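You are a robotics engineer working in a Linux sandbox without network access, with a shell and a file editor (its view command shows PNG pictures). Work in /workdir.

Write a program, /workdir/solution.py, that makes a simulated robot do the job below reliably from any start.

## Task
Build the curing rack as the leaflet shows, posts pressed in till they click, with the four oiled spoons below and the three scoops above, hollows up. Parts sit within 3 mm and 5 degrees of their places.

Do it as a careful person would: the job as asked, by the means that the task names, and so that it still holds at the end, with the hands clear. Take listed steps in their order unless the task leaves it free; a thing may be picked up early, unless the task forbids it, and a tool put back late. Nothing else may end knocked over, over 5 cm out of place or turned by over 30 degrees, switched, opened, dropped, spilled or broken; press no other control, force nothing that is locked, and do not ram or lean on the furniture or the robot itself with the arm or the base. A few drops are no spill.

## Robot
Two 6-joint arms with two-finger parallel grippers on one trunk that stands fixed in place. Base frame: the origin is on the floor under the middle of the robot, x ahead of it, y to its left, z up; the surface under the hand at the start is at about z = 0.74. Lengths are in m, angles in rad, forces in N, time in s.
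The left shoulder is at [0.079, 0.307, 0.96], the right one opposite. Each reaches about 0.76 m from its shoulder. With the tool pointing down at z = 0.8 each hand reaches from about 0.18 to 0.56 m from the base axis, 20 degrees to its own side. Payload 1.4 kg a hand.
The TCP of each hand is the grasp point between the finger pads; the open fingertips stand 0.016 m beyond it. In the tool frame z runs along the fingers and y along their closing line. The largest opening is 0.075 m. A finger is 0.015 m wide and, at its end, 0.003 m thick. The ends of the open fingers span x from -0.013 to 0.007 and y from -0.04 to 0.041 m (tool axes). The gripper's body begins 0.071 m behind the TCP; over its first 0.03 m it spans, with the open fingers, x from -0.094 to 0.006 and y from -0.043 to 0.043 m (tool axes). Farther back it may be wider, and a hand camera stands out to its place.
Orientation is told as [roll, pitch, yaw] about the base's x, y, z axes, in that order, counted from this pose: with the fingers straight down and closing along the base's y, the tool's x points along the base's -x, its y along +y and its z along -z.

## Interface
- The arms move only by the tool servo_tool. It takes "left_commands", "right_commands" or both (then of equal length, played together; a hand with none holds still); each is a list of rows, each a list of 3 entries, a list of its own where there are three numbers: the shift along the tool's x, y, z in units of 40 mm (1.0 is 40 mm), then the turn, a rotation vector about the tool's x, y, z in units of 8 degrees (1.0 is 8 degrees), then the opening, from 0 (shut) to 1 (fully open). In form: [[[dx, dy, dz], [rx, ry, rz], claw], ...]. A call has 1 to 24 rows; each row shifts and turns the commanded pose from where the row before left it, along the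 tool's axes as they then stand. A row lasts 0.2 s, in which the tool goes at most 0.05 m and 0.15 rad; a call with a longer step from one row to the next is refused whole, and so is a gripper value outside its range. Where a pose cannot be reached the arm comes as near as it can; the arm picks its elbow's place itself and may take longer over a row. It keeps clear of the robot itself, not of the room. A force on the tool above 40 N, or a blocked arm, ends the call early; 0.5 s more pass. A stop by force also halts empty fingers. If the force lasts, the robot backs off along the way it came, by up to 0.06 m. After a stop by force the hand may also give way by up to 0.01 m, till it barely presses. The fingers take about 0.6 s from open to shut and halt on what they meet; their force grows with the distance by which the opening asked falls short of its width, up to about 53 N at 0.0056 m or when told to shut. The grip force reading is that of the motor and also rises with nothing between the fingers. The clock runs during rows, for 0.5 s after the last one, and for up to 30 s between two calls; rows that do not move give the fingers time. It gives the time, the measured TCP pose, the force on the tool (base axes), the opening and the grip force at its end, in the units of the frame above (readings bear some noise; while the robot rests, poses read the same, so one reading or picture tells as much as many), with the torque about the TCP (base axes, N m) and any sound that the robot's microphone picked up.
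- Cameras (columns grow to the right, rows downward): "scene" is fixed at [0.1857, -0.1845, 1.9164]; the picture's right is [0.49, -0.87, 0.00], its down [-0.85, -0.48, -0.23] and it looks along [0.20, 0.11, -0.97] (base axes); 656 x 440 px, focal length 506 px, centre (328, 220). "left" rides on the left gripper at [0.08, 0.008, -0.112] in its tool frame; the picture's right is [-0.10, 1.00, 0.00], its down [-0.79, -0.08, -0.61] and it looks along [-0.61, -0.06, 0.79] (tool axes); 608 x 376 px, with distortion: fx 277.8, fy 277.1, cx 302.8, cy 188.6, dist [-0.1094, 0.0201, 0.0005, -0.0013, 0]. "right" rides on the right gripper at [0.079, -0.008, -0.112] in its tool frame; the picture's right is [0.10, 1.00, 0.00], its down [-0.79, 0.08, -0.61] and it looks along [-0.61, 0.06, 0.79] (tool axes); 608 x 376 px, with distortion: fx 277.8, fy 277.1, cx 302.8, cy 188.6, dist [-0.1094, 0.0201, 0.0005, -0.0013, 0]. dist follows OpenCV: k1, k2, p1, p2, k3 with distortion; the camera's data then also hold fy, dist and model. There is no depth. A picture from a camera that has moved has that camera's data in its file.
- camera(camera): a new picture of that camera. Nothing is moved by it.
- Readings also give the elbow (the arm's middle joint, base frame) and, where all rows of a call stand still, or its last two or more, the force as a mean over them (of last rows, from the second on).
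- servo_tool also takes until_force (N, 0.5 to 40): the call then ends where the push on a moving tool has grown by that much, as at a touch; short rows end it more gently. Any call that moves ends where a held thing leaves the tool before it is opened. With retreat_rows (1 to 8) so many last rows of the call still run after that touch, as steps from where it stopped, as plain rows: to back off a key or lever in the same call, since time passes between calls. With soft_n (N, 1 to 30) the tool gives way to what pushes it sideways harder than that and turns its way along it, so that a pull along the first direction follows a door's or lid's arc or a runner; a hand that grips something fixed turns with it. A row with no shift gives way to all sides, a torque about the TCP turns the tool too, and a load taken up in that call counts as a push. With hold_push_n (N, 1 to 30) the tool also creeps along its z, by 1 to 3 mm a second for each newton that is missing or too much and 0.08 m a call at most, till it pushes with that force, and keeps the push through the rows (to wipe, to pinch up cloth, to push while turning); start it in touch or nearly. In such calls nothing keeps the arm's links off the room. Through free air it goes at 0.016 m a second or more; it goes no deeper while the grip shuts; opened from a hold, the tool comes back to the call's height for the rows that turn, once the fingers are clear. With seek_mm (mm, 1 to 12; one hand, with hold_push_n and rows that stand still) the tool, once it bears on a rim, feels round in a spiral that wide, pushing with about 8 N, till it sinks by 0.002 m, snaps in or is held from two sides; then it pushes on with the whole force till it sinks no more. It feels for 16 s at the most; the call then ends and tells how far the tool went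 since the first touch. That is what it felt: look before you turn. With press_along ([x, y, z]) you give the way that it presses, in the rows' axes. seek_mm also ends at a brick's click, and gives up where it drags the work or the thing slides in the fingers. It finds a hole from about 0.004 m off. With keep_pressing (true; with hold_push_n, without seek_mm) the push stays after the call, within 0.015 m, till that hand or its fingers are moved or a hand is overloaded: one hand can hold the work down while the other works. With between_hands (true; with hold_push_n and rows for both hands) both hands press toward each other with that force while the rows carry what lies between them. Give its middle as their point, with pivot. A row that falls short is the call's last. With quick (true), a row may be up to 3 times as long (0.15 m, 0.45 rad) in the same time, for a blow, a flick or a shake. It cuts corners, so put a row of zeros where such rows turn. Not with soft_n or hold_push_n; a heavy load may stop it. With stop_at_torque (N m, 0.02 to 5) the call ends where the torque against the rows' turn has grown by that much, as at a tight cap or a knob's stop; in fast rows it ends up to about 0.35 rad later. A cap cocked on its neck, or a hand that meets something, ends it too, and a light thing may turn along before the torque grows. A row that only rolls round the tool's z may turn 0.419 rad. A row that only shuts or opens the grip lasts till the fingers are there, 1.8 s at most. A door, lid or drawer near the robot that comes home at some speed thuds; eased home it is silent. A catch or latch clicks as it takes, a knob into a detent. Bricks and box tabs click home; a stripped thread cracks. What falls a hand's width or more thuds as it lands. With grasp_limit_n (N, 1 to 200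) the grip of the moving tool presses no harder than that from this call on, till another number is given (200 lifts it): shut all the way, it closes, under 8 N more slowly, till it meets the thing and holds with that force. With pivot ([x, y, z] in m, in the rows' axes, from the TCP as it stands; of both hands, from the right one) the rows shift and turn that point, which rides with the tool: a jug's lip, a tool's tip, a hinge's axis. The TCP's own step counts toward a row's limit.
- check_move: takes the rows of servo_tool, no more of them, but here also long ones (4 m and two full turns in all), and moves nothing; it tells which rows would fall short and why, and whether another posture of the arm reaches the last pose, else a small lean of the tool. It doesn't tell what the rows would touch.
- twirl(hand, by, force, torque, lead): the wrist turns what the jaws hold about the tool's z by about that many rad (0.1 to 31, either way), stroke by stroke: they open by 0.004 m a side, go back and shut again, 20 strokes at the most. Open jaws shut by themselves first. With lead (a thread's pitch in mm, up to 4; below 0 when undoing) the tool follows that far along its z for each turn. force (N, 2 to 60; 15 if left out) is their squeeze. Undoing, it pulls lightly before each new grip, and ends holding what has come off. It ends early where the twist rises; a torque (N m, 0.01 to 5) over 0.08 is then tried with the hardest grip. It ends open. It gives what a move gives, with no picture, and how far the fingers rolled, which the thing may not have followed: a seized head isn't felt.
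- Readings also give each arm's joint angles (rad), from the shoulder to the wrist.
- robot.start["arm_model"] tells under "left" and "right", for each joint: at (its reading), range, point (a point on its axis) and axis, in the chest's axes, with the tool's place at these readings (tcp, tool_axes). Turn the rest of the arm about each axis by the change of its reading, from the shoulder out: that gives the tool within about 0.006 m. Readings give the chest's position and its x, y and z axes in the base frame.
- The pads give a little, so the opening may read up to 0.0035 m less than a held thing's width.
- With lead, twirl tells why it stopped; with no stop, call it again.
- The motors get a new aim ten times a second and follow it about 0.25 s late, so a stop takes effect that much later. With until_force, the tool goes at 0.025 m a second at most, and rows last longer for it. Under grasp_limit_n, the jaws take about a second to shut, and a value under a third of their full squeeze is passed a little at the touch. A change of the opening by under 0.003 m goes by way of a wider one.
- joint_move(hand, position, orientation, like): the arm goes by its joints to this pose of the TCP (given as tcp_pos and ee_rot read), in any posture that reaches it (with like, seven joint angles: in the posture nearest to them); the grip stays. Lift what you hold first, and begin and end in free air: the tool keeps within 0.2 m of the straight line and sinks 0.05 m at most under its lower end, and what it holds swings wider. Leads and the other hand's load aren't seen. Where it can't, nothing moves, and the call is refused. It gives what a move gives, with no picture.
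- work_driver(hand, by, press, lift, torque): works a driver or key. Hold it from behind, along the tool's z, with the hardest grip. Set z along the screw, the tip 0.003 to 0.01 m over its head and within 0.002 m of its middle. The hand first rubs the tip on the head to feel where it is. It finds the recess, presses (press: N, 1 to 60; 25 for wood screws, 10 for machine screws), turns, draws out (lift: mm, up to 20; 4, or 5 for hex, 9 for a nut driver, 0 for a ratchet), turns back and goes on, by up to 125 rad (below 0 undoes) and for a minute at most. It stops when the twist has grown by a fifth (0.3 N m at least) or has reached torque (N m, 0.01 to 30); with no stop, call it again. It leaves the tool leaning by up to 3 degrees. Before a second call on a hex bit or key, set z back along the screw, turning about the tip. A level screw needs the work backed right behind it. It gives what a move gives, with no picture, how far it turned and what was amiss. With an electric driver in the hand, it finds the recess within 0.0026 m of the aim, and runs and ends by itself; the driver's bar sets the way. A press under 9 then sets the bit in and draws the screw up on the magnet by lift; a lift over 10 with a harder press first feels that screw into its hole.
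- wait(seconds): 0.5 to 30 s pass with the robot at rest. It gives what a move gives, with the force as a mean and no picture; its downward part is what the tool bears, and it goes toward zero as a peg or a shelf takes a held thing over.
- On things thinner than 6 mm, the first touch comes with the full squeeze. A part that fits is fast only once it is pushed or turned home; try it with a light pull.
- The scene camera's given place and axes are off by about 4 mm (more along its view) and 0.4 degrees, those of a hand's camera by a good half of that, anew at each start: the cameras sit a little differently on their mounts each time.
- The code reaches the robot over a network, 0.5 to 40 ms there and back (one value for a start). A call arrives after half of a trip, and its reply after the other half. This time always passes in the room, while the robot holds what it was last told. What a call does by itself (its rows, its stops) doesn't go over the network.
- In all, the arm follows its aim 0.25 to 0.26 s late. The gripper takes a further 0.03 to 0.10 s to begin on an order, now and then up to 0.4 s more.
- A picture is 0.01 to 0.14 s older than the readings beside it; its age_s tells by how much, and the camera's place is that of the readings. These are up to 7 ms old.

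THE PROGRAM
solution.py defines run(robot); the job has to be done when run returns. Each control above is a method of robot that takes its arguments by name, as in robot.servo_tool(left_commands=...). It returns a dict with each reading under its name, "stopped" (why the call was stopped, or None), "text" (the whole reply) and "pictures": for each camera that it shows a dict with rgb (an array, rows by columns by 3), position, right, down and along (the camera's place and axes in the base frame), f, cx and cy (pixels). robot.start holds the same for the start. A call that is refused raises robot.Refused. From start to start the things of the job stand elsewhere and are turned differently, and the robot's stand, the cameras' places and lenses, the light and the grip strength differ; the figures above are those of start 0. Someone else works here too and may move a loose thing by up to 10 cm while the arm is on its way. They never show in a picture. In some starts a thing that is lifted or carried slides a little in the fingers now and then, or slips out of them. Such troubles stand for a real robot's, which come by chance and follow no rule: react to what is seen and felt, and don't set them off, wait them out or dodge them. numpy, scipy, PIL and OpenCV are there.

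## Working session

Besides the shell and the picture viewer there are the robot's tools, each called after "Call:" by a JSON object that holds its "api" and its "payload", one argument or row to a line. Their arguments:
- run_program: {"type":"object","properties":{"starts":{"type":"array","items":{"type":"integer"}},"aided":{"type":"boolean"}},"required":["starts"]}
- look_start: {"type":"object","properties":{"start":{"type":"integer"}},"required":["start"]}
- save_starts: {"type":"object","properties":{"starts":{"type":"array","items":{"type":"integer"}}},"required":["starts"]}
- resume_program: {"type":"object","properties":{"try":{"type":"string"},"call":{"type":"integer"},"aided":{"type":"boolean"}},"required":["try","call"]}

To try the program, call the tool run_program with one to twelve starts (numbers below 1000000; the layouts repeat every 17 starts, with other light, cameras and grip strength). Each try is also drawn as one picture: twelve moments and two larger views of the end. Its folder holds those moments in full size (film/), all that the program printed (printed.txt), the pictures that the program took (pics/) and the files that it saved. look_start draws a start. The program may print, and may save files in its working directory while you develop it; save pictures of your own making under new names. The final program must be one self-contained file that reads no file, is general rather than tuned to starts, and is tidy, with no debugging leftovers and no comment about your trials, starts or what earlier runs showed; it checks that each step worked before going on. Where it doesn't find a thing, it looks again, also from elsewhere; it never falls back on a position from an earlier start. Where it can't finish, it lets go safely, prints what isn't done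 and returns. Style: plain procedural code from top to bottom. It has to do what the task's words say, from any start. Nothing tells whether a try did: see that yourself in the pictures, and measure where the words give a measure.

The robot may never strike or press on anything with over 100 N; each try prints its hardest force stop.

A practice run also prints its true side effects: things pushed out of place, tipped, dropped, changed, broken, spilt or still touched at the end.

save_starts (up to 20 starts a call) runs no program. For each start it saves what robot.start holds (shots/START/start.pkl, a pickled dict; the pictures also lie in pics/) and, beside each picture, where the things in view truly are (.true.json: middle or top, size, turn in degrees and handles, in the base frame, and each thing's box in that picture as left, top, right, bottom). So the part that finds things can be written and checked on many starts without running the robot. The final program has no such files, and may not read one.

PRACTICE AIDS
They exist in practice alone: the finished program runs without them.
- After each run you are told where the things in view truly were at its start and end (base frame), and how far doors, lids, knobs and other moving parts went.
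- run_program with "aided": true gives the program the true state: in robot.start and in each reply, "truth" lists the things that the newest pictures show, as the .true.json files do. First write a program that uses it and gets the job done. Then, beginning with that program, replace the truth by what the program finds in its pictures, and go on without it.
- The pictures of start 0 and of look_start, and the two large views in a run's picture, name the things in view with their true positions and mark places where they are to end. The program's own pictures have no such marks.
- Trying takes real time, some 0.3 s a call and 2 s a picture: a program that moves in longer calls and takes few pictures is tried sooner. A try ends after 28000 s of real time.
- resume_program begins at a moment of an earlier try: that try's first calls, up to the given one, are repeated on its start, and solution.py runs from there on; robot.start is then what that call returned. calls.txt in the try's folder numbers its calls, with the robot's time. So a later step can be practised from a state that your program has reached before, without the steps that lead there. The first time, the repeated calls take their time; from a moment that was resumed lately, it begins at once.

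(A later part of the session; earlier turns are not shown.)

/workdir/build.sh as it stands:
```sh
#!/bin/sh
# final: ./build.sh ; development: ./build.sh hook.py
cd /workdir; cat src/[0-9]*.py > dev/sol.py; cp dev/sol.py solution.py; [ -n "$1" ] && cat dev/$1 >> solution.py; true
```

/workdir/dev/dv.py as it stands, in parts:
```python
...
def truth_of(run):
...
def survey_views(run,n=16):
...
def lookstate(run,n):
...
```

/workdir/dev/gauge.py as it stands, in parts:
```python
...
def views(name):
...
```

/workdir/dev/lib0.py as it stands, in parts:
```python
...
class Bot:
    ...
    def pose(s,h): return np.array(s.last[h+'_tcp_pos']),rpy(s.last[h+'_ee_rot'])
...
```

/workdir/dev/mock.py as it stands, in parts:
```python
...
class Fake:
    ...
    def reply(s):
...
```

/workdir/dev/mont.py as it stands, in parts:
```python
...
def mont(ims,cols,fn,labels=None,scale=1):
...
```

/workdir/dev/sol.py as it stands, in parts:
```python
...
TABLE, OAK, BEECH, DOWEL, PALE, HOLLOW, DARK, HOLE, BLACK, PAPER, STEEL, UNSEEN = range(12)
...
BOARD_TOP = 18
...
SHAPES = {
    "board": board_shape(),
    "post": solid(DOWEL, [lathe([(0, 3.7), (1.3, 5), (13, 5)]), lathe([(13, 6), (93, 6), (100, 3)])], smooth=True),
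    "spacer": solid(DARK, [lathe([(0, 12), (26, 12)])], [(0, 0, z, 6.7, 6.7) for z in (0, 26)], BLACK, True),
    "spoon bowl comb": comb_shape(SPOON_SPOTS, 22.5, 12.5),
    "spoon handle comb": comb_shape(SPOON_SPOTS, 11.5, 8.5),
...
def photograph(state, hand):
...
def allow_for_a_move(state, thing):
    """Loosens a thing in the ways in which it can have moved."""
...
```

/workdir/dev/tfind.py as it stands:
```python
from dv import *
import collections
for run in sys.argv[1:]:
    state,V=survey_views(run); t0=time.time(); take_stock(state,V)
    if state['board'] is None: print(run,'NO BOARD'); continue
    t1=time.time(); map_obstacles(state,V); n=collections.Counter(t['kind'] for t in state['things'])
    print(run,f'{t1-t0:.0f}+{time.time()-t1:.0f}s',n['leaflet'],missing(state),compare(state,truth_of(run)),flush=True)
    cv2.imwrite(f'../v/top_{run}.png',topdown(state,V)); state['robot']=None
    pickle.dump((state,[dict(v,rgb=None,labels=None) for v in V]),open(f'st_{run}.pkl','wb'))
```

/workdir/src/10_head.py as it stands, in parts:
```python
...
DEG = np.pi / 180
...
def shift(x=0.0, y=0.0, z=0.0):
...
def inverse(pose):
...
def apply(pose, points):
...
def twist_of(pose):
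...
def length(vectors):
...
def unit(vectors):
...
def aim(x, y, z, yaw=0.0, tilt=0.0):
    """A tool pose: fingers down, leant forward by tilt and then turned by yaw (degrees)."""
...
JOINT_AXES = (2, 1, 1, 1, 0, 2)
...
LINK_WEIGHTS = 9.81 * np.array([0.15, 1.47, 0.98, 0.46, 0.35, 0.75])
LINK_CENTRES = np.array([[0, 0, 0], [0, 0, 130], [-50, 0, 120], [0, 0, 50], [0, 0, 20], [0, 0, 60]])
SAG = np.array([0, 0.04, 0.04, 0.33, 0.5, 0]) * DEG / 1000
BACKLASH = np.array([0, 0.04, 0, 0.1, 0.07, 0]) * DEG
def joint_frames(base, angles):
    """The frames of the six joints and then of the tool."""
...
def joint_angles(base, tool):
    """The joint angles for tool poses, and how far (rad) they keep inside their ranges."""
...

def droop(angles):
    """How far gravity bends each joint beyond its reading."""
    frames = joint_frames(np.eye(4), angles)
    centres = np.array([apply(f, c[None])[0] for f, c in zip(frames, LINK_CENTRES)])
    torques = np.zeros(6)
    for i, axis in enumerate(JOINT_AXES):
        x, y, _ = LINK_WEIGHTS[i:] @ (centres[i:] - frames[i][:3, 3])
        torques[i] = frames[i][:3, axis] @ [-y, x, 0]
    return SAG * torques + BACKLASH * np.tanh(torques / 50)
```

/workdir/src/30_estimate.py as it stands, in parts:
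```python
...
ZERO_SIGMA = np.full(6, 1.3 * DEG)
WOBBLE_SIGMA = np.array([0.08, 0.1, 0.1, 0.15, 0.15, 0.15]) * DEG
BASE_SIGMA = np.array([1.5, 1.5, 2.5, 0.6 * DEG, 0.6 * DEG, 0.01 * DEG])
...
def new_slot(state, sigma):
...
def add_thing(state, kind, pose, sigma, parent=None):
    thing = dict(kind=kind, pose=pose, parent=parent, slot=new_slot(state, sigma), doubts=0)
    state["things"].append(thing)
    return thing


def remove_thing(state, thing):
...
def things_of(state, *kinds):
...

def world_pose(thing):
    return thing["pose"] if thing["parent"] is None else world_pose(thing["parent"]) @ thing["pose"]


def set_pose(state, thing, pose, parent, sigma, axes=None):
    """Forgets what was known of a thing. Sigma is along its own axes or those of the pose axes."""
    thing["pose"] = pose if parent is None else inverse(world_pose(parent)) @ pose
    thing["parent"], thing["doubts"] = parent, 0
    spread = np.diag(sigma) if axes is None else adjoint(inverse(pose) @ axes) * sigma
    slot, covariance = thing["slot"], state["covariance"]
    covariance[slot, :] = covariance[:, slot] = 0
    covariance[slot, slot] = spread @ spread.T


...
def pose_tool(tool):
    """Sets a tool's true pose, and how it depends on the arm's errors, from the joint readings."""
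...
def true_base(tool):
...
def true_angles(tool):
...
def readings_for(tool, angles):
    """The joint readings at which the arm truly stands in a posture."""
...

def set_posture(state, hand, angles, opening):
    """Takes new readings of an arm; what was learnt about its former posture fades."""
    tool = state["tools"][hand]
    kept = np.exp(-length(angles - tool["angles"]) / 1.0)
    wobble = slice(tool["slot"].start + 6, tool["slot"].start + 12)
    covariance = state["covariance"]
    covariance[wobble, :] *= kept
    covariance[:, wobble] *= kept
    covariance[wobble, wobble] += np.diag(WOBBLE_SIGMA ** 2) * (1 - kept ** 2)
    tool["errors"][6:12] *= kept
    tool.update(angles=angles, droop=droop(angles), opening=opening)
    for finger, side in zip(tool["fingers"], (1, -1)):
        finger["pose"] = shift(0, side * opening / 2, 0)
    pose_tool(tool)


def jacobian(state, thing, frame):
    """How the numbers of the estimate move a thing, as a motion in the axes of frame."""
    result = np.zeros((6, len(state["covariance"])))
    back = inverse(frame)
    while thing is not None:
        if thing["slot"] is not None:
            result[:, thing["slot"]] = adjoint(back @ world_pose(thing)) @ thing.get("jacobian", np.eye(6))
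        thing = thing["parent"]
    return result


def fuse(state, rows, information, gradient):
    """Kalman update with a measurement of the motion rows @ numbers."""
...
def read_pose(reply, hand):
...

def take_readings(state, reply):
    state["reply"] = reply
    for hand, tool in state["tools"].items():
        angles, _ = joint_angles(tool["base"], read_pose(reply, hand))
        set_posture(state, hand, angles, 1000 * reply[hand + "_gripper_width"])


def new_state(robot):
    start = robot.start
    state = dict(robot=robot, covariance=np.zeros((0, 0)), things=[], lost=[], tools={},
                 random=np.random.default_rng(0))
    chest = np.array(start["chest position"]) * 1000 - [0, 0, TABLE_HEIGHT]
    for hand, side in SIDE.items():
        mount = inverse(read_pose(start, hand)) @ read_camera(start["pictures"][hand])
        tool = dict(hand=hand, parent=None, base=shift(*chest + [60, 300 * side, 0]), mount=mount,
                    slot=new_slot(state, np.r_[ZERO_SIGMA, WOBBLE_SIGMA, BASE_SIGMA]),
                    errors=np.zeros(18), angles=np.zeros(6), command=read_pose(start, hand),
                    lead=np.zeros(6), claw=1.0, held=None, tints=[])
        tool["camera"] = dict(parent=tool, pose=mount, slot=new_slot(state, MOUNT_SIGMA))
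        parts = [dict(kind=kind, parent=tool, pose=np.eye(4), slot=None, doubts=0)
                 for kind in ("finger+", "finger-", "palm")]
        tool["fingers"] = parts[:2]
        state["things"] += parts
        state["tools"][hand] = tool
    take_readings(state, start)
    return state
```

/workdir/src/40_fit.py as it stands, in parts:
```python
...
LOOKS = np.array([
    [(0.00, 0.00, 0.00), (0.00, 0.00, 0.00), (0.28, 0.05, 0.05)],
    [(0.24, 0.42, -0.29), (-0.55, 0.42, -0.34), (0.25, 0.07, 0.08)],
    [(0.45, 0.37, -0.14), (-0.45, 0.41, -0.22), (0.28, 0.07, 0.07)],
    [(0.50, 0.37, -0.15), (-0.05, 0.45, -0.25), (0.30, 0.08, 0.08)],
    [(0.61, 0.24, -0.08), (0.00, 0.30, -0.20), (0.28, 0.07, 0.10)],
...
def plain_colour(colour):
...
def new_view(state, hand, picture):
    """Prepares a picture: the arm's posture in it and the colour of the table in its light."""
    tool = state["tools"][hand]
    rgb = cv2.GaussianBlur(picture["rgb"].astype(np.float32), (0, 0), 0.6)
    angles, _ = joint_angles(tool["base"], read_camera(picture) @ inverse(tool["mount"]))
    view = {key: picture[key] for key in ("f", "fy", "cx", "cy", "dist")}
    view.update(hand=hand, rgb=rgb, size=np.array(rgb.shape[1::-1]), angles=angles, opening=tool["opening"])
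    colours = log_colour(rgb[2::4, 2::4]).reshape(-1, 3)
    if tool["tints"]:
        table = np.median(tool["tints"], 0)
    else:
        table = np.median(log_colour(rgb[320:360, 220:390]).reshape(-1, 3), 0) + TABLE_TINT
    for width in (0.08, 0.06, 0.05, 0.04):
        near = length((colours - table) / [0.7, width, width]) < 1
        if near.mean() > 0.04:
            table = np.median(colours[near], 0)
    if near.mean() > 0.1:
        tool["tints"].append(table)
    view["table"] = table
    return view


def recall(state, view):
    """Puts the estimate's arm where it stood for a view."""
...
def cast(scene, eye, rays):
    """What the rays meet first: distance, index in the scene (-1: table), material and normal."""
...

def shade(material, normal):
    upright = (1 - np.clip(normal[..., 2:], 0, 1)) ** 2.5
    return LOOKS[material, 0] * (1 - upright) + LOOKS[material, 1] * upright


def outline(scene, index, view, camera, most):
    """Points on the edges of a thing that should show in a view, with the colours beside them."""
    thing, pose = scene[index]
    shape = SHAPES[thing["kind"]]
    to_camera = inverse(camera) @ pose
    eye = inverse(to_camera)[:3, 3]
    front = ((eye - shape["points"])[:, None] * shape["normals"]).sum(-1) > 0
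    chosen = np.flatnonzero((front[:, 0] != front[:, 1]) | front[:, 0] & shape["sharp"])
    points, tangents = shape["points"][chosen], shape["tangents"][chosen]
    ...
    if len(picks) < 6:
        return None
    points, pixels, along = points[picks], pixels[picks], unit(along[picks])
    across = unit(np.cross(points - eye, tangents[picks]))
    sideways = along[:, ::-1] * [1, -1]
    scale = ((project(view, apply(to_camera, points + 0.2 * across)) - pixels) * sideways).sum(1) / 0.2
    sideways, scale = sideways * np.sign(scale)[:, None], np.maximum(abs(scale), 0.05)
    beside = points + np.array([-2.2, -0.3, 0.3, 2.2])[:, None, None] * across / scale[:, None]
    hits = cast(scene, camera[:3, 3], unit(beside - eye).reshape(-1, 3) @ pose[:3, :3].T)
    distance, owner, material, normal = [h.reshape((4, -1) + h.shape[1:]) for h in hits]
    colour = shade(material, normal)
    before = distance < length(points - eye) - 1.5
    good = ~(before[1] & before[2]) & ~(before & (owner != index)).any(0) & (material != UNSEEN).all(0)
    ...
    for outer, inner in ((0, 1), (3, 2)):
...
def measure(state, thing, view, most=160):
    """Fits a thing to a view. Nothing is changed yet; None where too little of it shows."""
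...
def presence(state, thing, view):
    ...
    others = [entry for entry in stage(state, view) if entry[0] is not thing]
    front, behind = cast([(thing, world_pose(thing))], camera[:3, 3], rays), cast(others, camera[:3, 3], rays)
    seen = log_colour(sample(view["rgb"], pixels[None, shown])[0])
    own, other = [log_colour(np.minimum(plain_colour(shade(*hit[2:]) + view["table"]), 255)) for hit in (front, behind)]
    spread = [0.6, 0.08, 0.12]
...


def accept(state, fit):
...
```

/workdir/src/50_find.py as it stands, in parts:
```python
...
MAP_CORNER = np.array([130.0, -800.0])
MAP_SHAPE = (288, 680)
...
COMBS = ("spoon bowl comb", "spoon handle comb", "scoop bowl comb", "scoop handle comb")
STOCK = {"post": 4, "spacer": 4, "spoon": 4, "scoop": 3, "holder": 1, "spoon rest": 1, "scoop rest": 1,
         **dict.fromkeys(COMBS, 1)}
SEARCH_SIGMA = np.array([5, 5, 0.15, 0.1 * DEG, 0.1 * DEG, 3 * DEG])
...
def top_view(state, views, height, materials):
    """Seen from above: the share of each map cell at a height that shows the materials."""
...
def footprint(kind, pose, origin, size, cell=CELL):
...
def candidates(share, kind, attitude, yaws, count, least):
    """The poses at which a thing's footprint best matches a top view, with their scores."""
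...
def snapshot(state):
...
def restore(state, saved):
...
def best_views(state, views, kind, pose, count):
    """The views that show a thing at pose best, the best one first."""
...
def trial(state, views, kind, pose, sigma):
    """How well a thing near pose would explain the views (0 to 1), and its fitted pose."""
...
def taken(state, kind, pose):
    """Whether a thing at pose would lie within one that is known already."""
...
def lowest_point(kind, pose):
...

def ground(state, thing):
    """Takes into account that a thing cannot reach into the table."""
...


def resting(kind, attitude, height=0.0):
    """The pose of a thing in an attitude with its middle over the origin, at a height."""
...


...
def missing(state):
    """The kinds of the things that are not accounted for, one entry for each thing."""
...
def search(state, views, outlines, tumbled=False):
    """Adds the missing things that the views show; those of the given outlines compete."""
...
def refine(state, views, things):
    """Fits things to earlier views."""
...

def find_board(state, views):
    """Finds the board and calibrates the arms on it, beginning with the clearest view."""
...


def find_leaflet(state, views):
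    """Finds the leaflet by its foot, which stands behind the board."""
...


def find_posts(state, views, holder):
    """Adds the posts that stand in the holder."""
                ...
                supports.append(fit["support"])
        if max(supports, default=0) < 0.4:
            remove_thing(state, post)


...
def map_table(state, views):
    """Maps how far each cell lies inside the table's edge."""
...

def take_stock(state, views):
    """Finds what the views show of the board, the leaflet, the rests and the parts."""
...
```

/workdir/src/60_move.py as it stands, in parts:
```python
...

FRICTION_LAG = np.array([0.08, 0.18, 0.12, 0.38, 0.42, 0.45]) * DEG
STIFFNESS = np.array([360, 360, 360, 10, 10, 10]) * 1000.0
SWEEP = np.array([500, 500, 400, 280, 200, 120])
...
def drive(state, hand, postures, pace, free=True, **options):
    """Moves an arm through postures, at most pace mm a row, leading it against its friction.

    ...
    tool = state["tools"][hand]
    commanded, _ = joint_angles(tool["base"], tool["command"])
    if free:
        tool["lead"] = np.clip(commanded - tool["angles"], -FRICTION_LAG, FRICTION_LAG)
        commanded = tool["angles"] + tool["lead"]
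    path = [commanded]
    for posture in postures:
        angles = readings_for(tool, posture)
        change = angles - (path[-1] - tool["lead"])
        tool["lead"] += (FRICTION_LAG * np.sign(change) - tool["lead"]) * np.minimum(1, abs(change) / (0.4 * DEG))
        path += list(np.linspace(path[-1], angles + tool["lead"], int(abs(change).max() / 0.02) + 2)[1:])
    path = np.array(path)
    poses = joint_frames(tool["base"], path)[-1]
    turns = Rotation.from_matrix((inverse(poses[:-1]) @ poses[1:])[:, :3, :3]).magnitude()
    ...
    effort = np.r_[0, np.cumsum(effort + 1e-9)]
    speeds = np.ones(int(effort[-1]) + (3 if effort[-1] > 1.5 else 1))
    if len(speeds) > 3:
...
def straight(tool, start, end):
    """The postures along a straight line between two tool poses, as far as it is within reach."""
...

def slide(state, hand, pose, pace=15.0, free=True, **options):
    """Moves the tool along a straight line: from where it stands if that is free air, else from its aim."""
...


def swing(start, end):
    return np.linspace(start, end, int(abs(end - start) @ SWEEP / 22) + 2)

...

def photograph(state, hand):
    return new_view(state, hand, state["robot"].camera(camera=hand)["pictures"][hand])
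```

```bash
cd /workdir; df -h . | tail -1; du -sh runs; python3 - <<'E'
def sub(p,a,b,n=1):
    s=open(p).read(); assert s.count(a)>=1,(p,a); open(p,'w').write(s.replace(a,b))
def between(p,a,b,new):
    s=open(p).read(); i=s.index(a); j=s.index(b,i) if b else len(s); open(p,'w').write(s[:i]+new+s[j:])
# estimate
p='src/30_estimate.py'
sub(p,"WOBBLE_SIGMA = np.array([0.08, 0.1, 0.1, 0.15, 0.15, 0.15]) * DEG","WOBBLE_SIGMA = np.array([0.07, 0.1, 0.1, 0.15, 0.15, 0.15]) * DEG\nWOBBLE_RANGE = np.array([0.03, 0.5, 0.5, 0.5, 0.3, 0.3])")
between(p,'def set_posture','def jacobian','''def unsettle(state, tool, kept=np.zeros(6), size=1.0):
    """Lets what is known of the errors that depend on an arm's posture and load fade."""
    wobble = slice(tool["slot"].start + 6, tool["slot"].start + 12)
    covariance = state["covariance"]
    covariance[wobble, :] *= kept[:, None]
    covariance[:, wobble] *= kept
    covariance[wobble, wobble] += np.diag((size * WOBBLE_SIGMA) ** 2 * (1 - kept ** 2))
    tool["errors"][6:12] *= kept
    pose_tool(tool)


def set_posture(state, hand, angles, opening):
    tool = state["tools"][hand]
    kept = np.exp(-length(angles - tool["angles"]) / WOBBLE_RANGE)
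    tool.update(angles=angles, droop=droop(angles), opening=opening)
    for finger, side in zip(tool["fingers"], (1, -1)):
        finger["pose"] = shift(0, side * opening / 2, 0)
    unsettle(state, tool, kept)


''')
sub(p,'''    state["reply"] = reply
''','''    state["reply"] = reply
    state["snaps"] += any(sound in str(reply.get("heard")) for sound in ("snap", "click"))
''')
sub(p,'things=[], lost=[], tools={},','things=[], lost=[], tools={}, snaps=0,')
sub(p,'slot=new_slot(state, sigma), doubts=0)','slot=new_slot(state, sigma), failures=0)')
sub(p,'''    thing["parent"], thing["doubts"] = parent, 0
''','''    thing["parent"] = parent
''')
sub(p,', slot=None, doubts=0)',', slot=None)')
sub(p,'''def world_pose(thing):''','''def in_hand(thing):
    return "hand" in (thing["parent"] or {})


def world_pose(thing):''')
# head
p='src/10_head.py'
between(p,'def droop',None,'''def joint_loads(angles):
    """The torques (N m) with which gravity turns the joints."""
    frames = joint_frames(np.eye(4), angles)
    centres = np.array([apply(f, c[None])[0] for f, c in zip(frames, LINK_CENTRES)])
    torques = np.zeros(6)
    for i, axis in enumerate(JOINT_AXES):
        x, y, _ = LINK_WEIGHTS[i:] @ (centres[i:] - frames[i][:3, 3])
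        torques[i] = frames[i][:3, axis] @ [-y, x, 0]
    return torques / 1000


def droop(angles):
    """How far gravity bends each joint beyond its reading."""
    loads = joint_loads(angles)
    return SAG * loads + BACKLASH * np.tanh(loads / 0.05)


def levers(frames, point):
    """How each joint moves a point that rides on the tool."""
    return np.array([np.cross(f[:3, axis], point - f[:3, 3]) for f, axis in zip(frames, JOINT_AXES)])


''')
sub(p,"0.33, 0.5, 0]) * DEG / 1000","0.33, 0.5, 0]) * DEG")
# fit
p='src/40_fit.py'
between(p,'def shade','def outline','''def render(scene, view, camera, rays):
    """Like cast, but with the colour to be expected in place of the normal. The hand casts a shadow."""
    distance, owner, material, normal = cast(scene, camera[:3, 3], rays)
    upright = (1 - np.clip(normal[:, 2], 0, 1)) ** 2.5
    colour = LOOKS[material, 0] + (LOOKS[material, 1] - LOOKS[material, 0]) * upright[:, None]
    x, y, z = apply(view["mount"] @ inverse(camera), camera[:3, 3] + rays * distance[:, None]).T
    under = np.clip([(25 - x) / 15, (x + 110) / 30, (60 - abs(y)) / 30, (70 - z) / 50], 0, 1).prod(0)
    colour[:, 0] -= (material < STEEL) * under * (0.65 * (1 - upright) + 0.9 * upright * np.clip(-z / 12, 0, 1))
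    return distance, owner, material, colour


''')
sub(p,'''    hits = cast(scene, camera[:3, 3], unit(beside - eye).reshape(-1, 3) @ pose[:3, :3].T)
    distance, owner, material, normal = [h.reshape((4, -1) + h.shape[1:]) for h in hits]
    colour = shade(material, normal)
''','''    hits = render(scene, view, camera, unit(beside - eye).reshape(-1, 3) @ pose[:3, :3].T)
    distance, owner, material, colour = [h.reshape((4, -1) + h.shape[1:]) for h in hits]
''')
sub(p,'''cast([(thing, world_pose(thing))], camera[:3, 3], rays), cast(others, camera[:3, 3], rays)''','''render([(thing, world_pose(thing))], view, camera, rays), render(others, view, camera, rays)''')
sub(p,'plain_colour(shade(*hit[2:]) + view["table"])','plain_colour(hit[3] + view["table"])')
sub(p,'''    view.update(hand=hand, rgb=rgb, size=np.array(rgb.shape[1::-1]), angles=angles, opening=tool["opening"])''','''    view.update(hand=hand, rgb=rgb, size=np.array(rgb.shape[1::-1]), mount=tool["mount"], angles=angles,
                opening=tool["opening"])''')
E
./build.sh hook.py; cd dev; python3 bench.py v | grep -v ^spacer\ [0-9]; python3 - <<'E'
from dv import *
for n in (63,65,69):
    state,hand,focus=lookstate('008_start3',n); v=photograph(state,hand); b=state['board']
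    f=measure(state,b,v); allow_for_a_move(state,b); g=measure(state,b,v); print(n,f['support'],f['shown'],f['twist'][:3],g['support'],g['twist'][:3])
E
```

```text
/dev/vda        252G  2.6G   79G   4% /
1.1G	runs
post 46 sup 0.67 shown 117 [-1.8  0.2  1.3] [-0.2 -1.5  0.1]
post 50 sup 0.57 shown 240 [ 0.1 -0.  -0.5] [-0.   0.5 -0.1]
post 52 sup 0.61 shown 252 [-1.9  0.3  1.5] [-0.2 -1.5  0. ]
post 79 sup 0.67 shown 207 [-1.   0.8 -0.2] [-0.6 -1.9  0.3]
post 83 sup 0.67 shown 258 [ 0.4  0.4 -2.8] [-0.2  0.8  0.2]
post 85 sup 0.66 shown 246 [-0.5  0.5 -0.1] [-0.4 -1.2  0.1]
post 89 sup 0.69 shown 237 [-0.4  0.4  0.1] [-0.4 -1.2  0.1]
post 91 sup 0.67 shown 243 [-0.7  0.4  0.2] [-0.4 -1.4  0.1]
post 119 sup 0.75 shown 180 [0.1 0.2 0.2] [-0.2  0.6  0.2]
post 122 sup 0.70 shown 171 [ 0.3 -0.3 -0.2] [ 0.1  0.5 -0. ]
post 124 sup 0.66 shown 168 [ 0.2 -0.3  0.6] [0.1 1.  0.3]
post 128 sup 0.69 shown 177 [ 0.3 -0.4  0.1] [0.2 0.8 0.2]
post 130 sup 0.65 shown 156 [-2.  -0.1  0.6] [-0.1 -0.5 -0.2]
post 157 sup 0.68 shown 171 [-0.8  0.1 -0.2] [-0.2 -0.2 -0.2]
post 160 sup 0.70 shown 165 [-5.4  0.4  0.3] [-0.4 -2.9 -0.1]
post 162 sup 0.65 shown 159 [-4. -0.  0.] [-0.1 -2.2 -0. ]
post mean support 0.67 scatter [1.08 0.17 0.76 0.13 0.88 0.11]
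comb 189 sup 0.71 shown 650 [ 0.5 -1.2 -0.7] [ 0.3  0.  -0.8]
comb 192 sup 0.78 shown 639 [ 0.5 -0.7 -0.3] [-0.5  0.  -0.4]
comb 194 sup 0.80 shown 649 [ 0.4 -0.7 -0.2] [-0.4  0.  -0.4]
comb 212 sup 0.77 shown 727 [-0.2 -0.2  1.1] [ 0.3 -0.7  0. ]
comb 215 sup 0.82 shown 920 [ 0.4 -0.3  3.3] [ 0.3 -1.  -0.1]
comb 217 sup 0.84 shown 907 [ 0.4 -0.3  3.3] [ 0.3 -1.  -0.1]
comb mean support 0.79 scatter [0.18 0.18 0.76 0.27 0.09 0.14]
spacer mean support 0.73 scatter [0.13 0.05 0.18 0.1  0.18 0.08]
board 0.90/0.83(19)  comb 0.91/0.84(40)  comb* 0.61/0.50(4)  comb*B 0.49/0.40(2)  combB 0.77/0.24(17)  holder 0.91/0.80(9)  leaflet 0.67/0.38(21)  post 0.75/0.67(7)  post* 0.73/0.48(8)  post*B 0.74/0.61(3)  postB 0.64/0.02(13)  rest 0.76/0.56(26)  scoop 0.63/0.45(12)  spacer 0.78/0.68(21)  spacer* 0.74/0.63(8)  spacer*B 0.79/0.77(2)  spacerB 0.67/0.65(3)  spoon 0.65/0.38(30)  spoon* 0.71/0.61(6)
63 0.9436267256015559 318 [ 0.13 -0.18 -0.13] 0.9434942857857301 [ 0.25 -0.34 -0.02]
65 0.9165829537752428 357 [ 0.5   0.18 -0.07] 0.9299559262471969 [ 0.88  0.04 -0.03]
69 0.007460097472581515 360 [0.02 0.08 0.03] 0.5950272347364263 [-10.62   7.98   0.2 ]
```

```bash
cd /workdir/dev; (timeout 560 python3 tfind.py 006_start3{4,5,6,7,8,9} 006_start4{0,1,2} > o.txt 2>&1 &); timeout 560 python3 tfind.py 007_start4{3,4,5,6,7,8,9} 007_start50 > o1.txt 2>&1; sleep 45; cat o.txt o1.txt | cut -c1-420
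```

```text
006_start34 56+5s 1 [] rms 0.6 gauge [1.04 9.7 ] 1.52 
006_start35 46+6s 1 [] rms 0.6 gauge [-4.5   0.49] -0.35 
006_start36 49+6s 1 [] rms 0.7 gauge [1.44 9.6 ] 1.29 
006_start37 47+5s 1 [] rms 0.5 gauge [3.65 3.25] 0.15 
006_start38 48+6s 1 [] rms 0.5 gauge [4.41 5.33] 0.49 
006_start39 48+5s 1 [] rms 0.7 gauge [ 8.3  -1.26] -0.40 
006_start40 49+6s 1 [] rms 0.9 gauge [3.24 3.46] 0.15 
006_start41 48+6s 1 [] rms 2.9 gauge [ 7.43 -1.35] -0.72 spoon[-1.7 -3.5  5.8] dyaw 2.2 tilt 3/0; scoop[ 2.2  0.7 -1.6] dyaw 0.8 tilt 7/7; scoop[-3.3  0.9 -8. ] dyaw -2.9 tilt 10/24
007_start43 49+6s 1 [] rms 0.6 gauge [0.11 9.54] 1.65 
007_start44 47+6s 1 [] rms 0.6 gauge [1.77 4.44] 1.01 
007_start45 49+7s 1 [] rms 0.7 gauge [13.99 -6.3 ] -0.67 
007_start46 48+6s 1 [] rms 0.5 gauge [-6.62  4.52] 1.07 
007_start47 46+6s 1 [] rms 0.6 gauge [ 6.79 -2.46] -0.33 
007_start48 47+6s 1 [] rms 0.7 gauge [ 3.55 -3.42] -0.27 
007_start49 48+6s 1 ['spacer'] rms 0.8 gauge [ 4.32 -0.7 ] -0.63 MISSING spacer
007_start50 49+6s 1 [] rms 0.8 gauge [5.06 8.38] 0.98 
```

```bash
cd /workdir/dev; python3 - <<'E'
import cv2
from mont import mont
mont([cv2.imread(f'../runs/008_start3/lk/{n}.jpg')[:330,150:750] for n in (65,69,71)]+[cv2.resize(cv2.imread(f'../v/top_{r}.png'),None,fx=.9,fy=.9) for r in ('006_start41','007_start49','006_start34')],3,'../v/a.png',[65,69,71,41,49,34])
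E
cat ../runs/008_start3/printed.txt | tail -30 | cut -c1-250
```

```text
cpu 67 calls 79 looks 11
```

View /workdir/v/a.png

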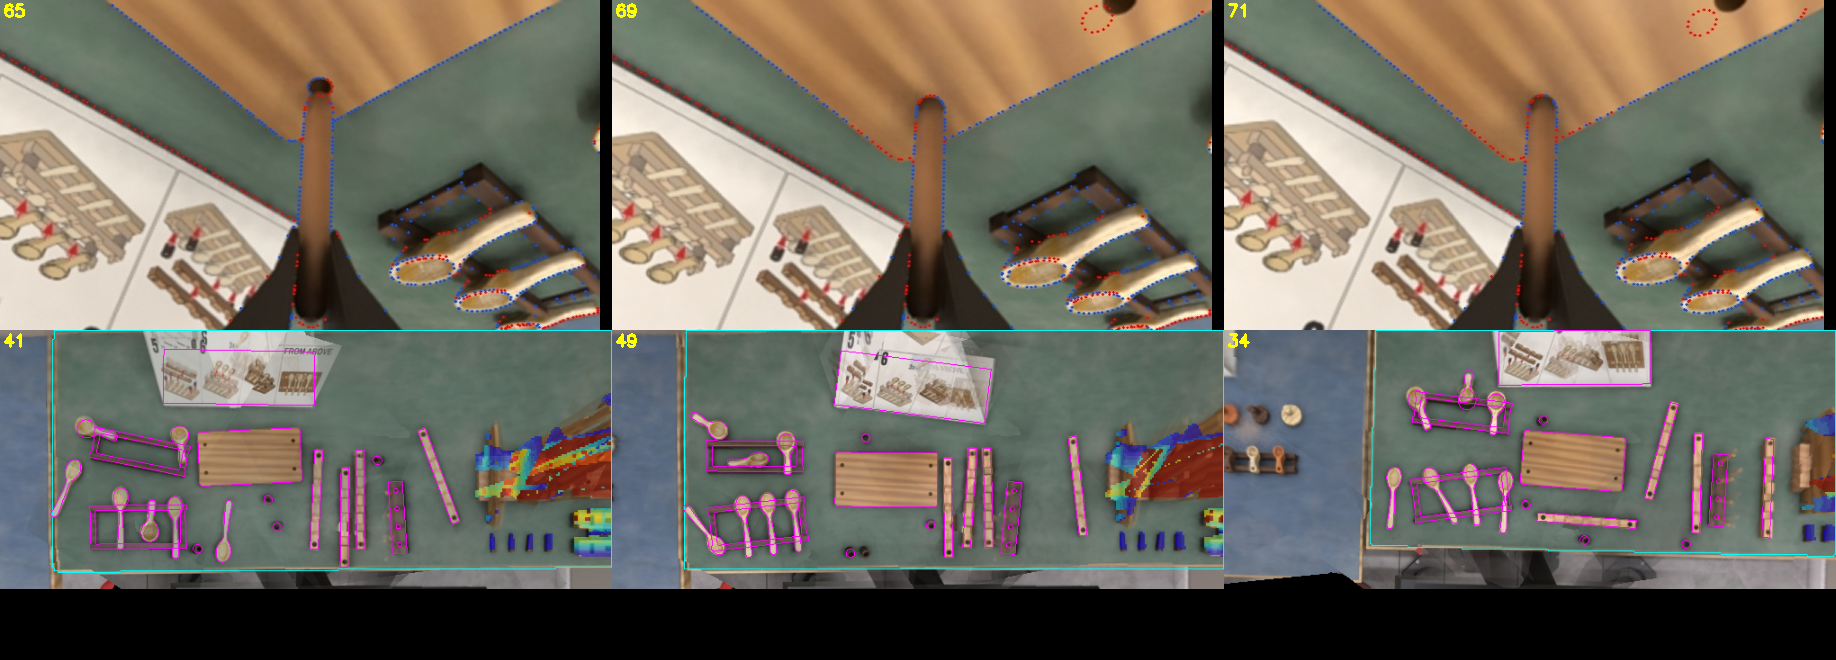

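```bash
cd /workdir; cat > dev/ed.py <<'E'
def sub(p,a,b):
    p='/workdir/src/'+p; s=open(p).read(); assert s.count(a)>=1,(p,a); open(p,'w').write(s.replace(a,b))
def between(p,a,b,new):
    p='/workdir/src/'+p; s=open(p).read(); i=s.index(a); j=s.index(b,i) if b else len(s); open(p,'w').write(s[:i]+new+s[j:])
E
cd dev; python3 - <<'E'
from ed import *
p='60_move.py'
sub(p,'''FRICTION_LAG = np.array([0.08, 0.18, 0.12, 0.38, 0.42, 0.45]) * DEG
''','''FRICTION_LAG = np.array([0.07, 0.1, 0.15, 0.32, 0.4, 0.42]) * DEG
LAG_PER_LOAD = np.array([0, 0.022, 0, 0.35, 0, 0]) * DEG
LEAST_TURN = np.array([0.04, 0.06, 0.06, 0.2, 0.2, 0.2]) * DEG
''')
between(p,'''    commanded, _ = joint_angles(tool["base"], tool["command"])''','''    path = np.array(path)''','''    commanded, _ = joint_angles(tool["base"], tool["command"])
    lag = FRICTION_LAG + LAG_PER_LOAD * abs(joint_loads(postures[-1]))
    if free:
        tool["lead"] = np.clip(commanded - tool["angles"], -1.4 * lag, 1.4 * lag)
        commanded = tool["angles"] + tool["lead"]
    path = [commanded]
    for posture in postures:
        angles = readings_for(tool, posture)
        change = angles - (path[-1] - tool["lead"])
        tool["lead"] += (lag * np.sign(change) - tool["lead"]) * np.minimum(1, abs(change) / LEAST_TURN) ** 2
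        path += list(np.linspace(path[-1], angles + tool["lead"], int(abs(change).max() / 0.02) + 2)[1:])
''')
between(p,'''    speeds = np.ones(int(effort[-1])''','''    marks =''','''    speeds = np.ones(int(effort[-1]) + 3)
    speeds[[1, -2, 0, -1]] = 0.7, 0.7, 0.3, 0.3
''')
between(p,'def slide','def swing','''def working_point(tool):
    """The point in the tool's axes whose place matters most: the foot of its load, if it has one."""
    return tool["held"]["pose"][:3, 3] if tool["held"] else np.zeros(3)


def spare_wrist(tool, angles, lean):
    """A posture with the same working point that needs fewer turns of the wrist, whose joints stick.

    The tool may end up turned by lean (degrees).
    """
    wanted, point = joint_frames(true_base(tool), angles)[-1], working_point(tool)[None]
    for joints in ([3, 4, 5], [3, 4], [3, 5], [4, 5], [3], [4], [5]):
        spared = angles.copy()
        spared[joints] = true_angles(tool)[joints]
        for _ in range(3):
            frames = joint_frames(true_base(tool), spared)
            here = apply(frames[-1], point)[0]
            spared[:3] += np.linalg.solve(levers(frames, here)[:3].T, apply(wanted, point)[0] - here)
        if length(twist_of(inverse(wanted) @ frames[-1]) / np.repeat([12, lean * DEG], 3)) < 1:
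            return spared
    return angles


def slide(state, hand, pose, pace=15.0, free=True, lean=0.8, **options):
    """Moves the tool along a straight line: from where it stands if that is free air, else from its aim."""
    tool = state["tools"][hand]
    postures = straight(tool, tool["pose"] if free else tool["aim"], pose)
    if free:
        change = spare_wrist(tool, postures[-1], lean) - postures[-1]
        postures = postures + np.linspace(0, 1, len(postures))[:, None] * change
    tool["aim"] = joint_frames(true_base(tool), postures[-1])[-1]
    reply = drive(state, hand, postures[min(1, len(postures) - 1):], pace, free, **options)
    if reply["stopped"]:
        tool["aim"] = tool["pose"]
    return reply


def miss(tool, pose):
    """How far the working point is from where it would be at a tool pose."""
    return (apply(tool["pose"], working_point(tool)[None]) - apply(pose, working_point(tool)[None]))[0]


def settle(state, hand, pose, within, lean=0.8):
    """Corrects the tool's place in small moves till its working point is close to where it should be."""
    tool = state["tools"][hand]
    for _ in range(4):
        turned = length(twist_of(inverse(pose) @ tool["pose"])[3:]) / DEG
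        if length(miss(tool, pose) * [1, 1, 0.6]) < within and turned < lean + 0.5:
            break
        slide(state, hand, pose, 5, lean=lean)


''')
between(p,'def photograph',None,'''def photograph(state, hand):
    reply = state["robot"].camera(camera=hand)
    listen(state, reply)
    return new_view(state, hand, reply["pictures"][hand])


''')
p='30_estimate.py'
sub(p,'''def take_readings(state, reply):
    state["reply"] = reply
    state["snaps"] += any(sound in str(reply.get("heard")) for sound in ("snap", "click"))
''','''def listen(state, reply):
    state["snaps"] += any(sound in str(reply.get("heard")) for sound in ("snap", "click"))


def take_readings(state, reply):
''')
sub(p,'''    for hand, tool in state["tools"].items():
        angles, _ = joint_angles(tool["base"], read_pose(reply, hand))''','''    state["reply"] = reply
    for hand, tool in state["tools"].items():
        angles, _ = joint_angles(tool["base"], read_pose(reply, hand))''')
sub('60_move.py','''        take_readings(state, reply)
''','''        take_readings(state, reply)
        listen(state, reply)
''')
p='50_find.py'
between(p,'def ground','def resting','''def touch(state, thing, point, height):
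    """Takes into account that a point of a thing is at a height."""
    information = np.diag([0, 0, 4.0, 0, 0, 0])
    fuse(state, jacobian(state, thing, shift(*point)), information, information[2] * (height - point[2]))


def ground(state, thing):
    """Takes into account that a thing cannot reach into the table."""
    point = lowest_point(thing["kind"], world_pose(thing))
    if point[2] < -0.5:
        touch(state, thing, point, 0)


''')
between(p,'def find_board','def find_leaflet','''def find_board(state, views, least_views):
    """Finds the board and calibrates the arms on it, beginning with the clearest view. Tells if it could."""
    saved, board = snapshot(state), state["board"]
    guesses = []
    for view in views:
        share, _ = top_view(state, [view], BOARD_TOP, (OAK,))
        guesses += [(score, pose, view) for score, pose in
                    candidates(share, "board", np.eye(4), range(-140, -39, 5), 1, 0.2)]
    for _, pose, first in sorted(guesses, key=lambda g: -g[0])[:4]:
        restore(state, saved)
        set_pose(state, board, pose, None, np.array([25, 25, 0.05, 1e-4, 1e-4, 5 * DEG]))
        waiting, hands = [first] + [v for v in best_views(state, views, "board", pose, 9) if v is not first], []
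        for least in (0.75, 0.65, 0.6):
            for view in list(waiting):
                recall(state, view)
                fit = measure(state, board, view)
                if fit and fit["support"] > least and fit["shown"] > (120 if view["hand"] in hands else 250):
                    accept(state, fit)
                    waiting = [v for v in waiting if v is not view]
                    hands.append(view["hand"])
        if len(hands) >= least_views:
            return True
    restore(state, saved)
    return False


''')
sub(p,'''        if max(supports, default=0) < 0.4:
            remove_thing(state, post)
''','''        if max(supports, default=0) < 0.5 or len(things_of(state, "post")) > STOCK["post"] and max(supports) < 0.6:
            remove_thing(state, post)
''')
between(p,'def take_stock',None,'''def find_parts(state, views, tumbled=False):
    """Adds whatever the views show of the missing things."""
    for outlines in (COMBS[:1], ["spoon", "scoop"], ["holder", "spoon rest", "scoop rest"], ["spacer"], ["post"]):
        if tumbled and outlines[0] == "holder" or not tumbled and outlines[0] == "post":
            continue
        for thing in search(state, views, outlines, tumbled):
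            if thing["kind"] == "holder":
                find_posts(state, views, thing)


def take_stock(state, views):
    """Finds what the views show of the board, the leaflet, the rests and the parts. Tells if the board is there."""
    for view in views[::3]:
        recall(state, view)
        for finger in state["tools"][view["hand"]]["fingers"]:
            fit = measure(state, finger, view)
            if fit and fit["support"] > 0.45:
                accept(state, fit)
    if not find_board(state, views, 3):
        return False
    for view in views:
        view.pop("labels", None)
    map_table(state, views)
    find_leaflet(state, views)
    for _ in range(2):
        find_parts(state, views)
    refine(state, views, [t for t in state["things"] if t["slot"] is not None and t["kind"] != "leaflet"])
    return True


''')
sub('30_estimate.py','''    take_readings(state, start)
''','''    state["board"] = add_thing(state, "board", shift(z=-100), np.zeros(6))
    take_readings(state, start)
''')
E
./../build.sh hook.py; cat > t.py <<'E'
from dv import *
run='007_start49'; state,V=survey_views(run); take_stock(state,V); print(missing(state),[world_pose(t)[:3,3] for t in things_of(state,'spacer')])
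share,_=top_view(state,V,24.8,(DARK,))
for thing in state["things"]:
    if SHAPES[thing["kind"]]["material"]==DARK: share *= 1 - footprint(thing["kind"], world_pose(thing), MAP_CORNER, MAP_SHAPE)
share *= np.kron(state["table"] > 0, np.ones((2, 2), bool))
for s,p in candidates(share,'spacer',np.eye(4),[0],12,.1):
    ch=best_views(state,V,'spacer',p,3); r=trial(state,ch,'spacer',p,SEARCH_SIGMA); print(s,p[:2,3],taken(state,'spacer',p),r[0],r[1][:3,3])
print([t['centre'] for t in truth_of(run) if t['name']=='spacer'])
E
python3 t.py
```

```text
['spacer'] [array([548.01, 193.57,  -0.15]), array([306.02,  13.05,  -0.06]), array([228.82, 236.28,   0.03])]
0.7138809 [ 250.  -667.5] False 0.03515331685525632 [ 248.72 -667.2    -0.  ]
0.6821864 [ 250.  -567.5] False 0.0 [ 250.  -567.5    0. ]
0.677709 [ 267.5 -665. ] False 0.015904854247573437 [ 270.57 -659.87   -0.  ]
0.6569852 [ 250. -615.] False 0.0 [ 250. -615.    0.]
0.6391137 [ 285. -785.] False 0.0 [ 285. -785.    0.]
0.61765885 [230. 195.] False 0.7601933480010554 [229.66 194.94  -0.01]
0.61638135 [ 250.  -517.5] False 0.0 [ 250.  -517.5    0. ]
0.60180765 [ 267.5 -617.5] False 0.012446850722997563 [ 271.21 -611.24   -0.  ]
0.53836375 [517.5 607.5] True 0.00037349883089262385 [514.82 607.8   -0.01]
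0.4961328 [835. 680.] False 0.0 [835. 680.   0.]
0.48083198 [837.5 355. ] False 0.0 [837.5 355.    0. ]
0.44429067 [837.5 517.5] False 0.0 [837.5 517.5   0. ]
[[0.233, 0.237, 0.753], [0.233, 0.196, 0.753], [0.308, 0.013, 0.753], [0.552, 0.191, 0.753]]
```

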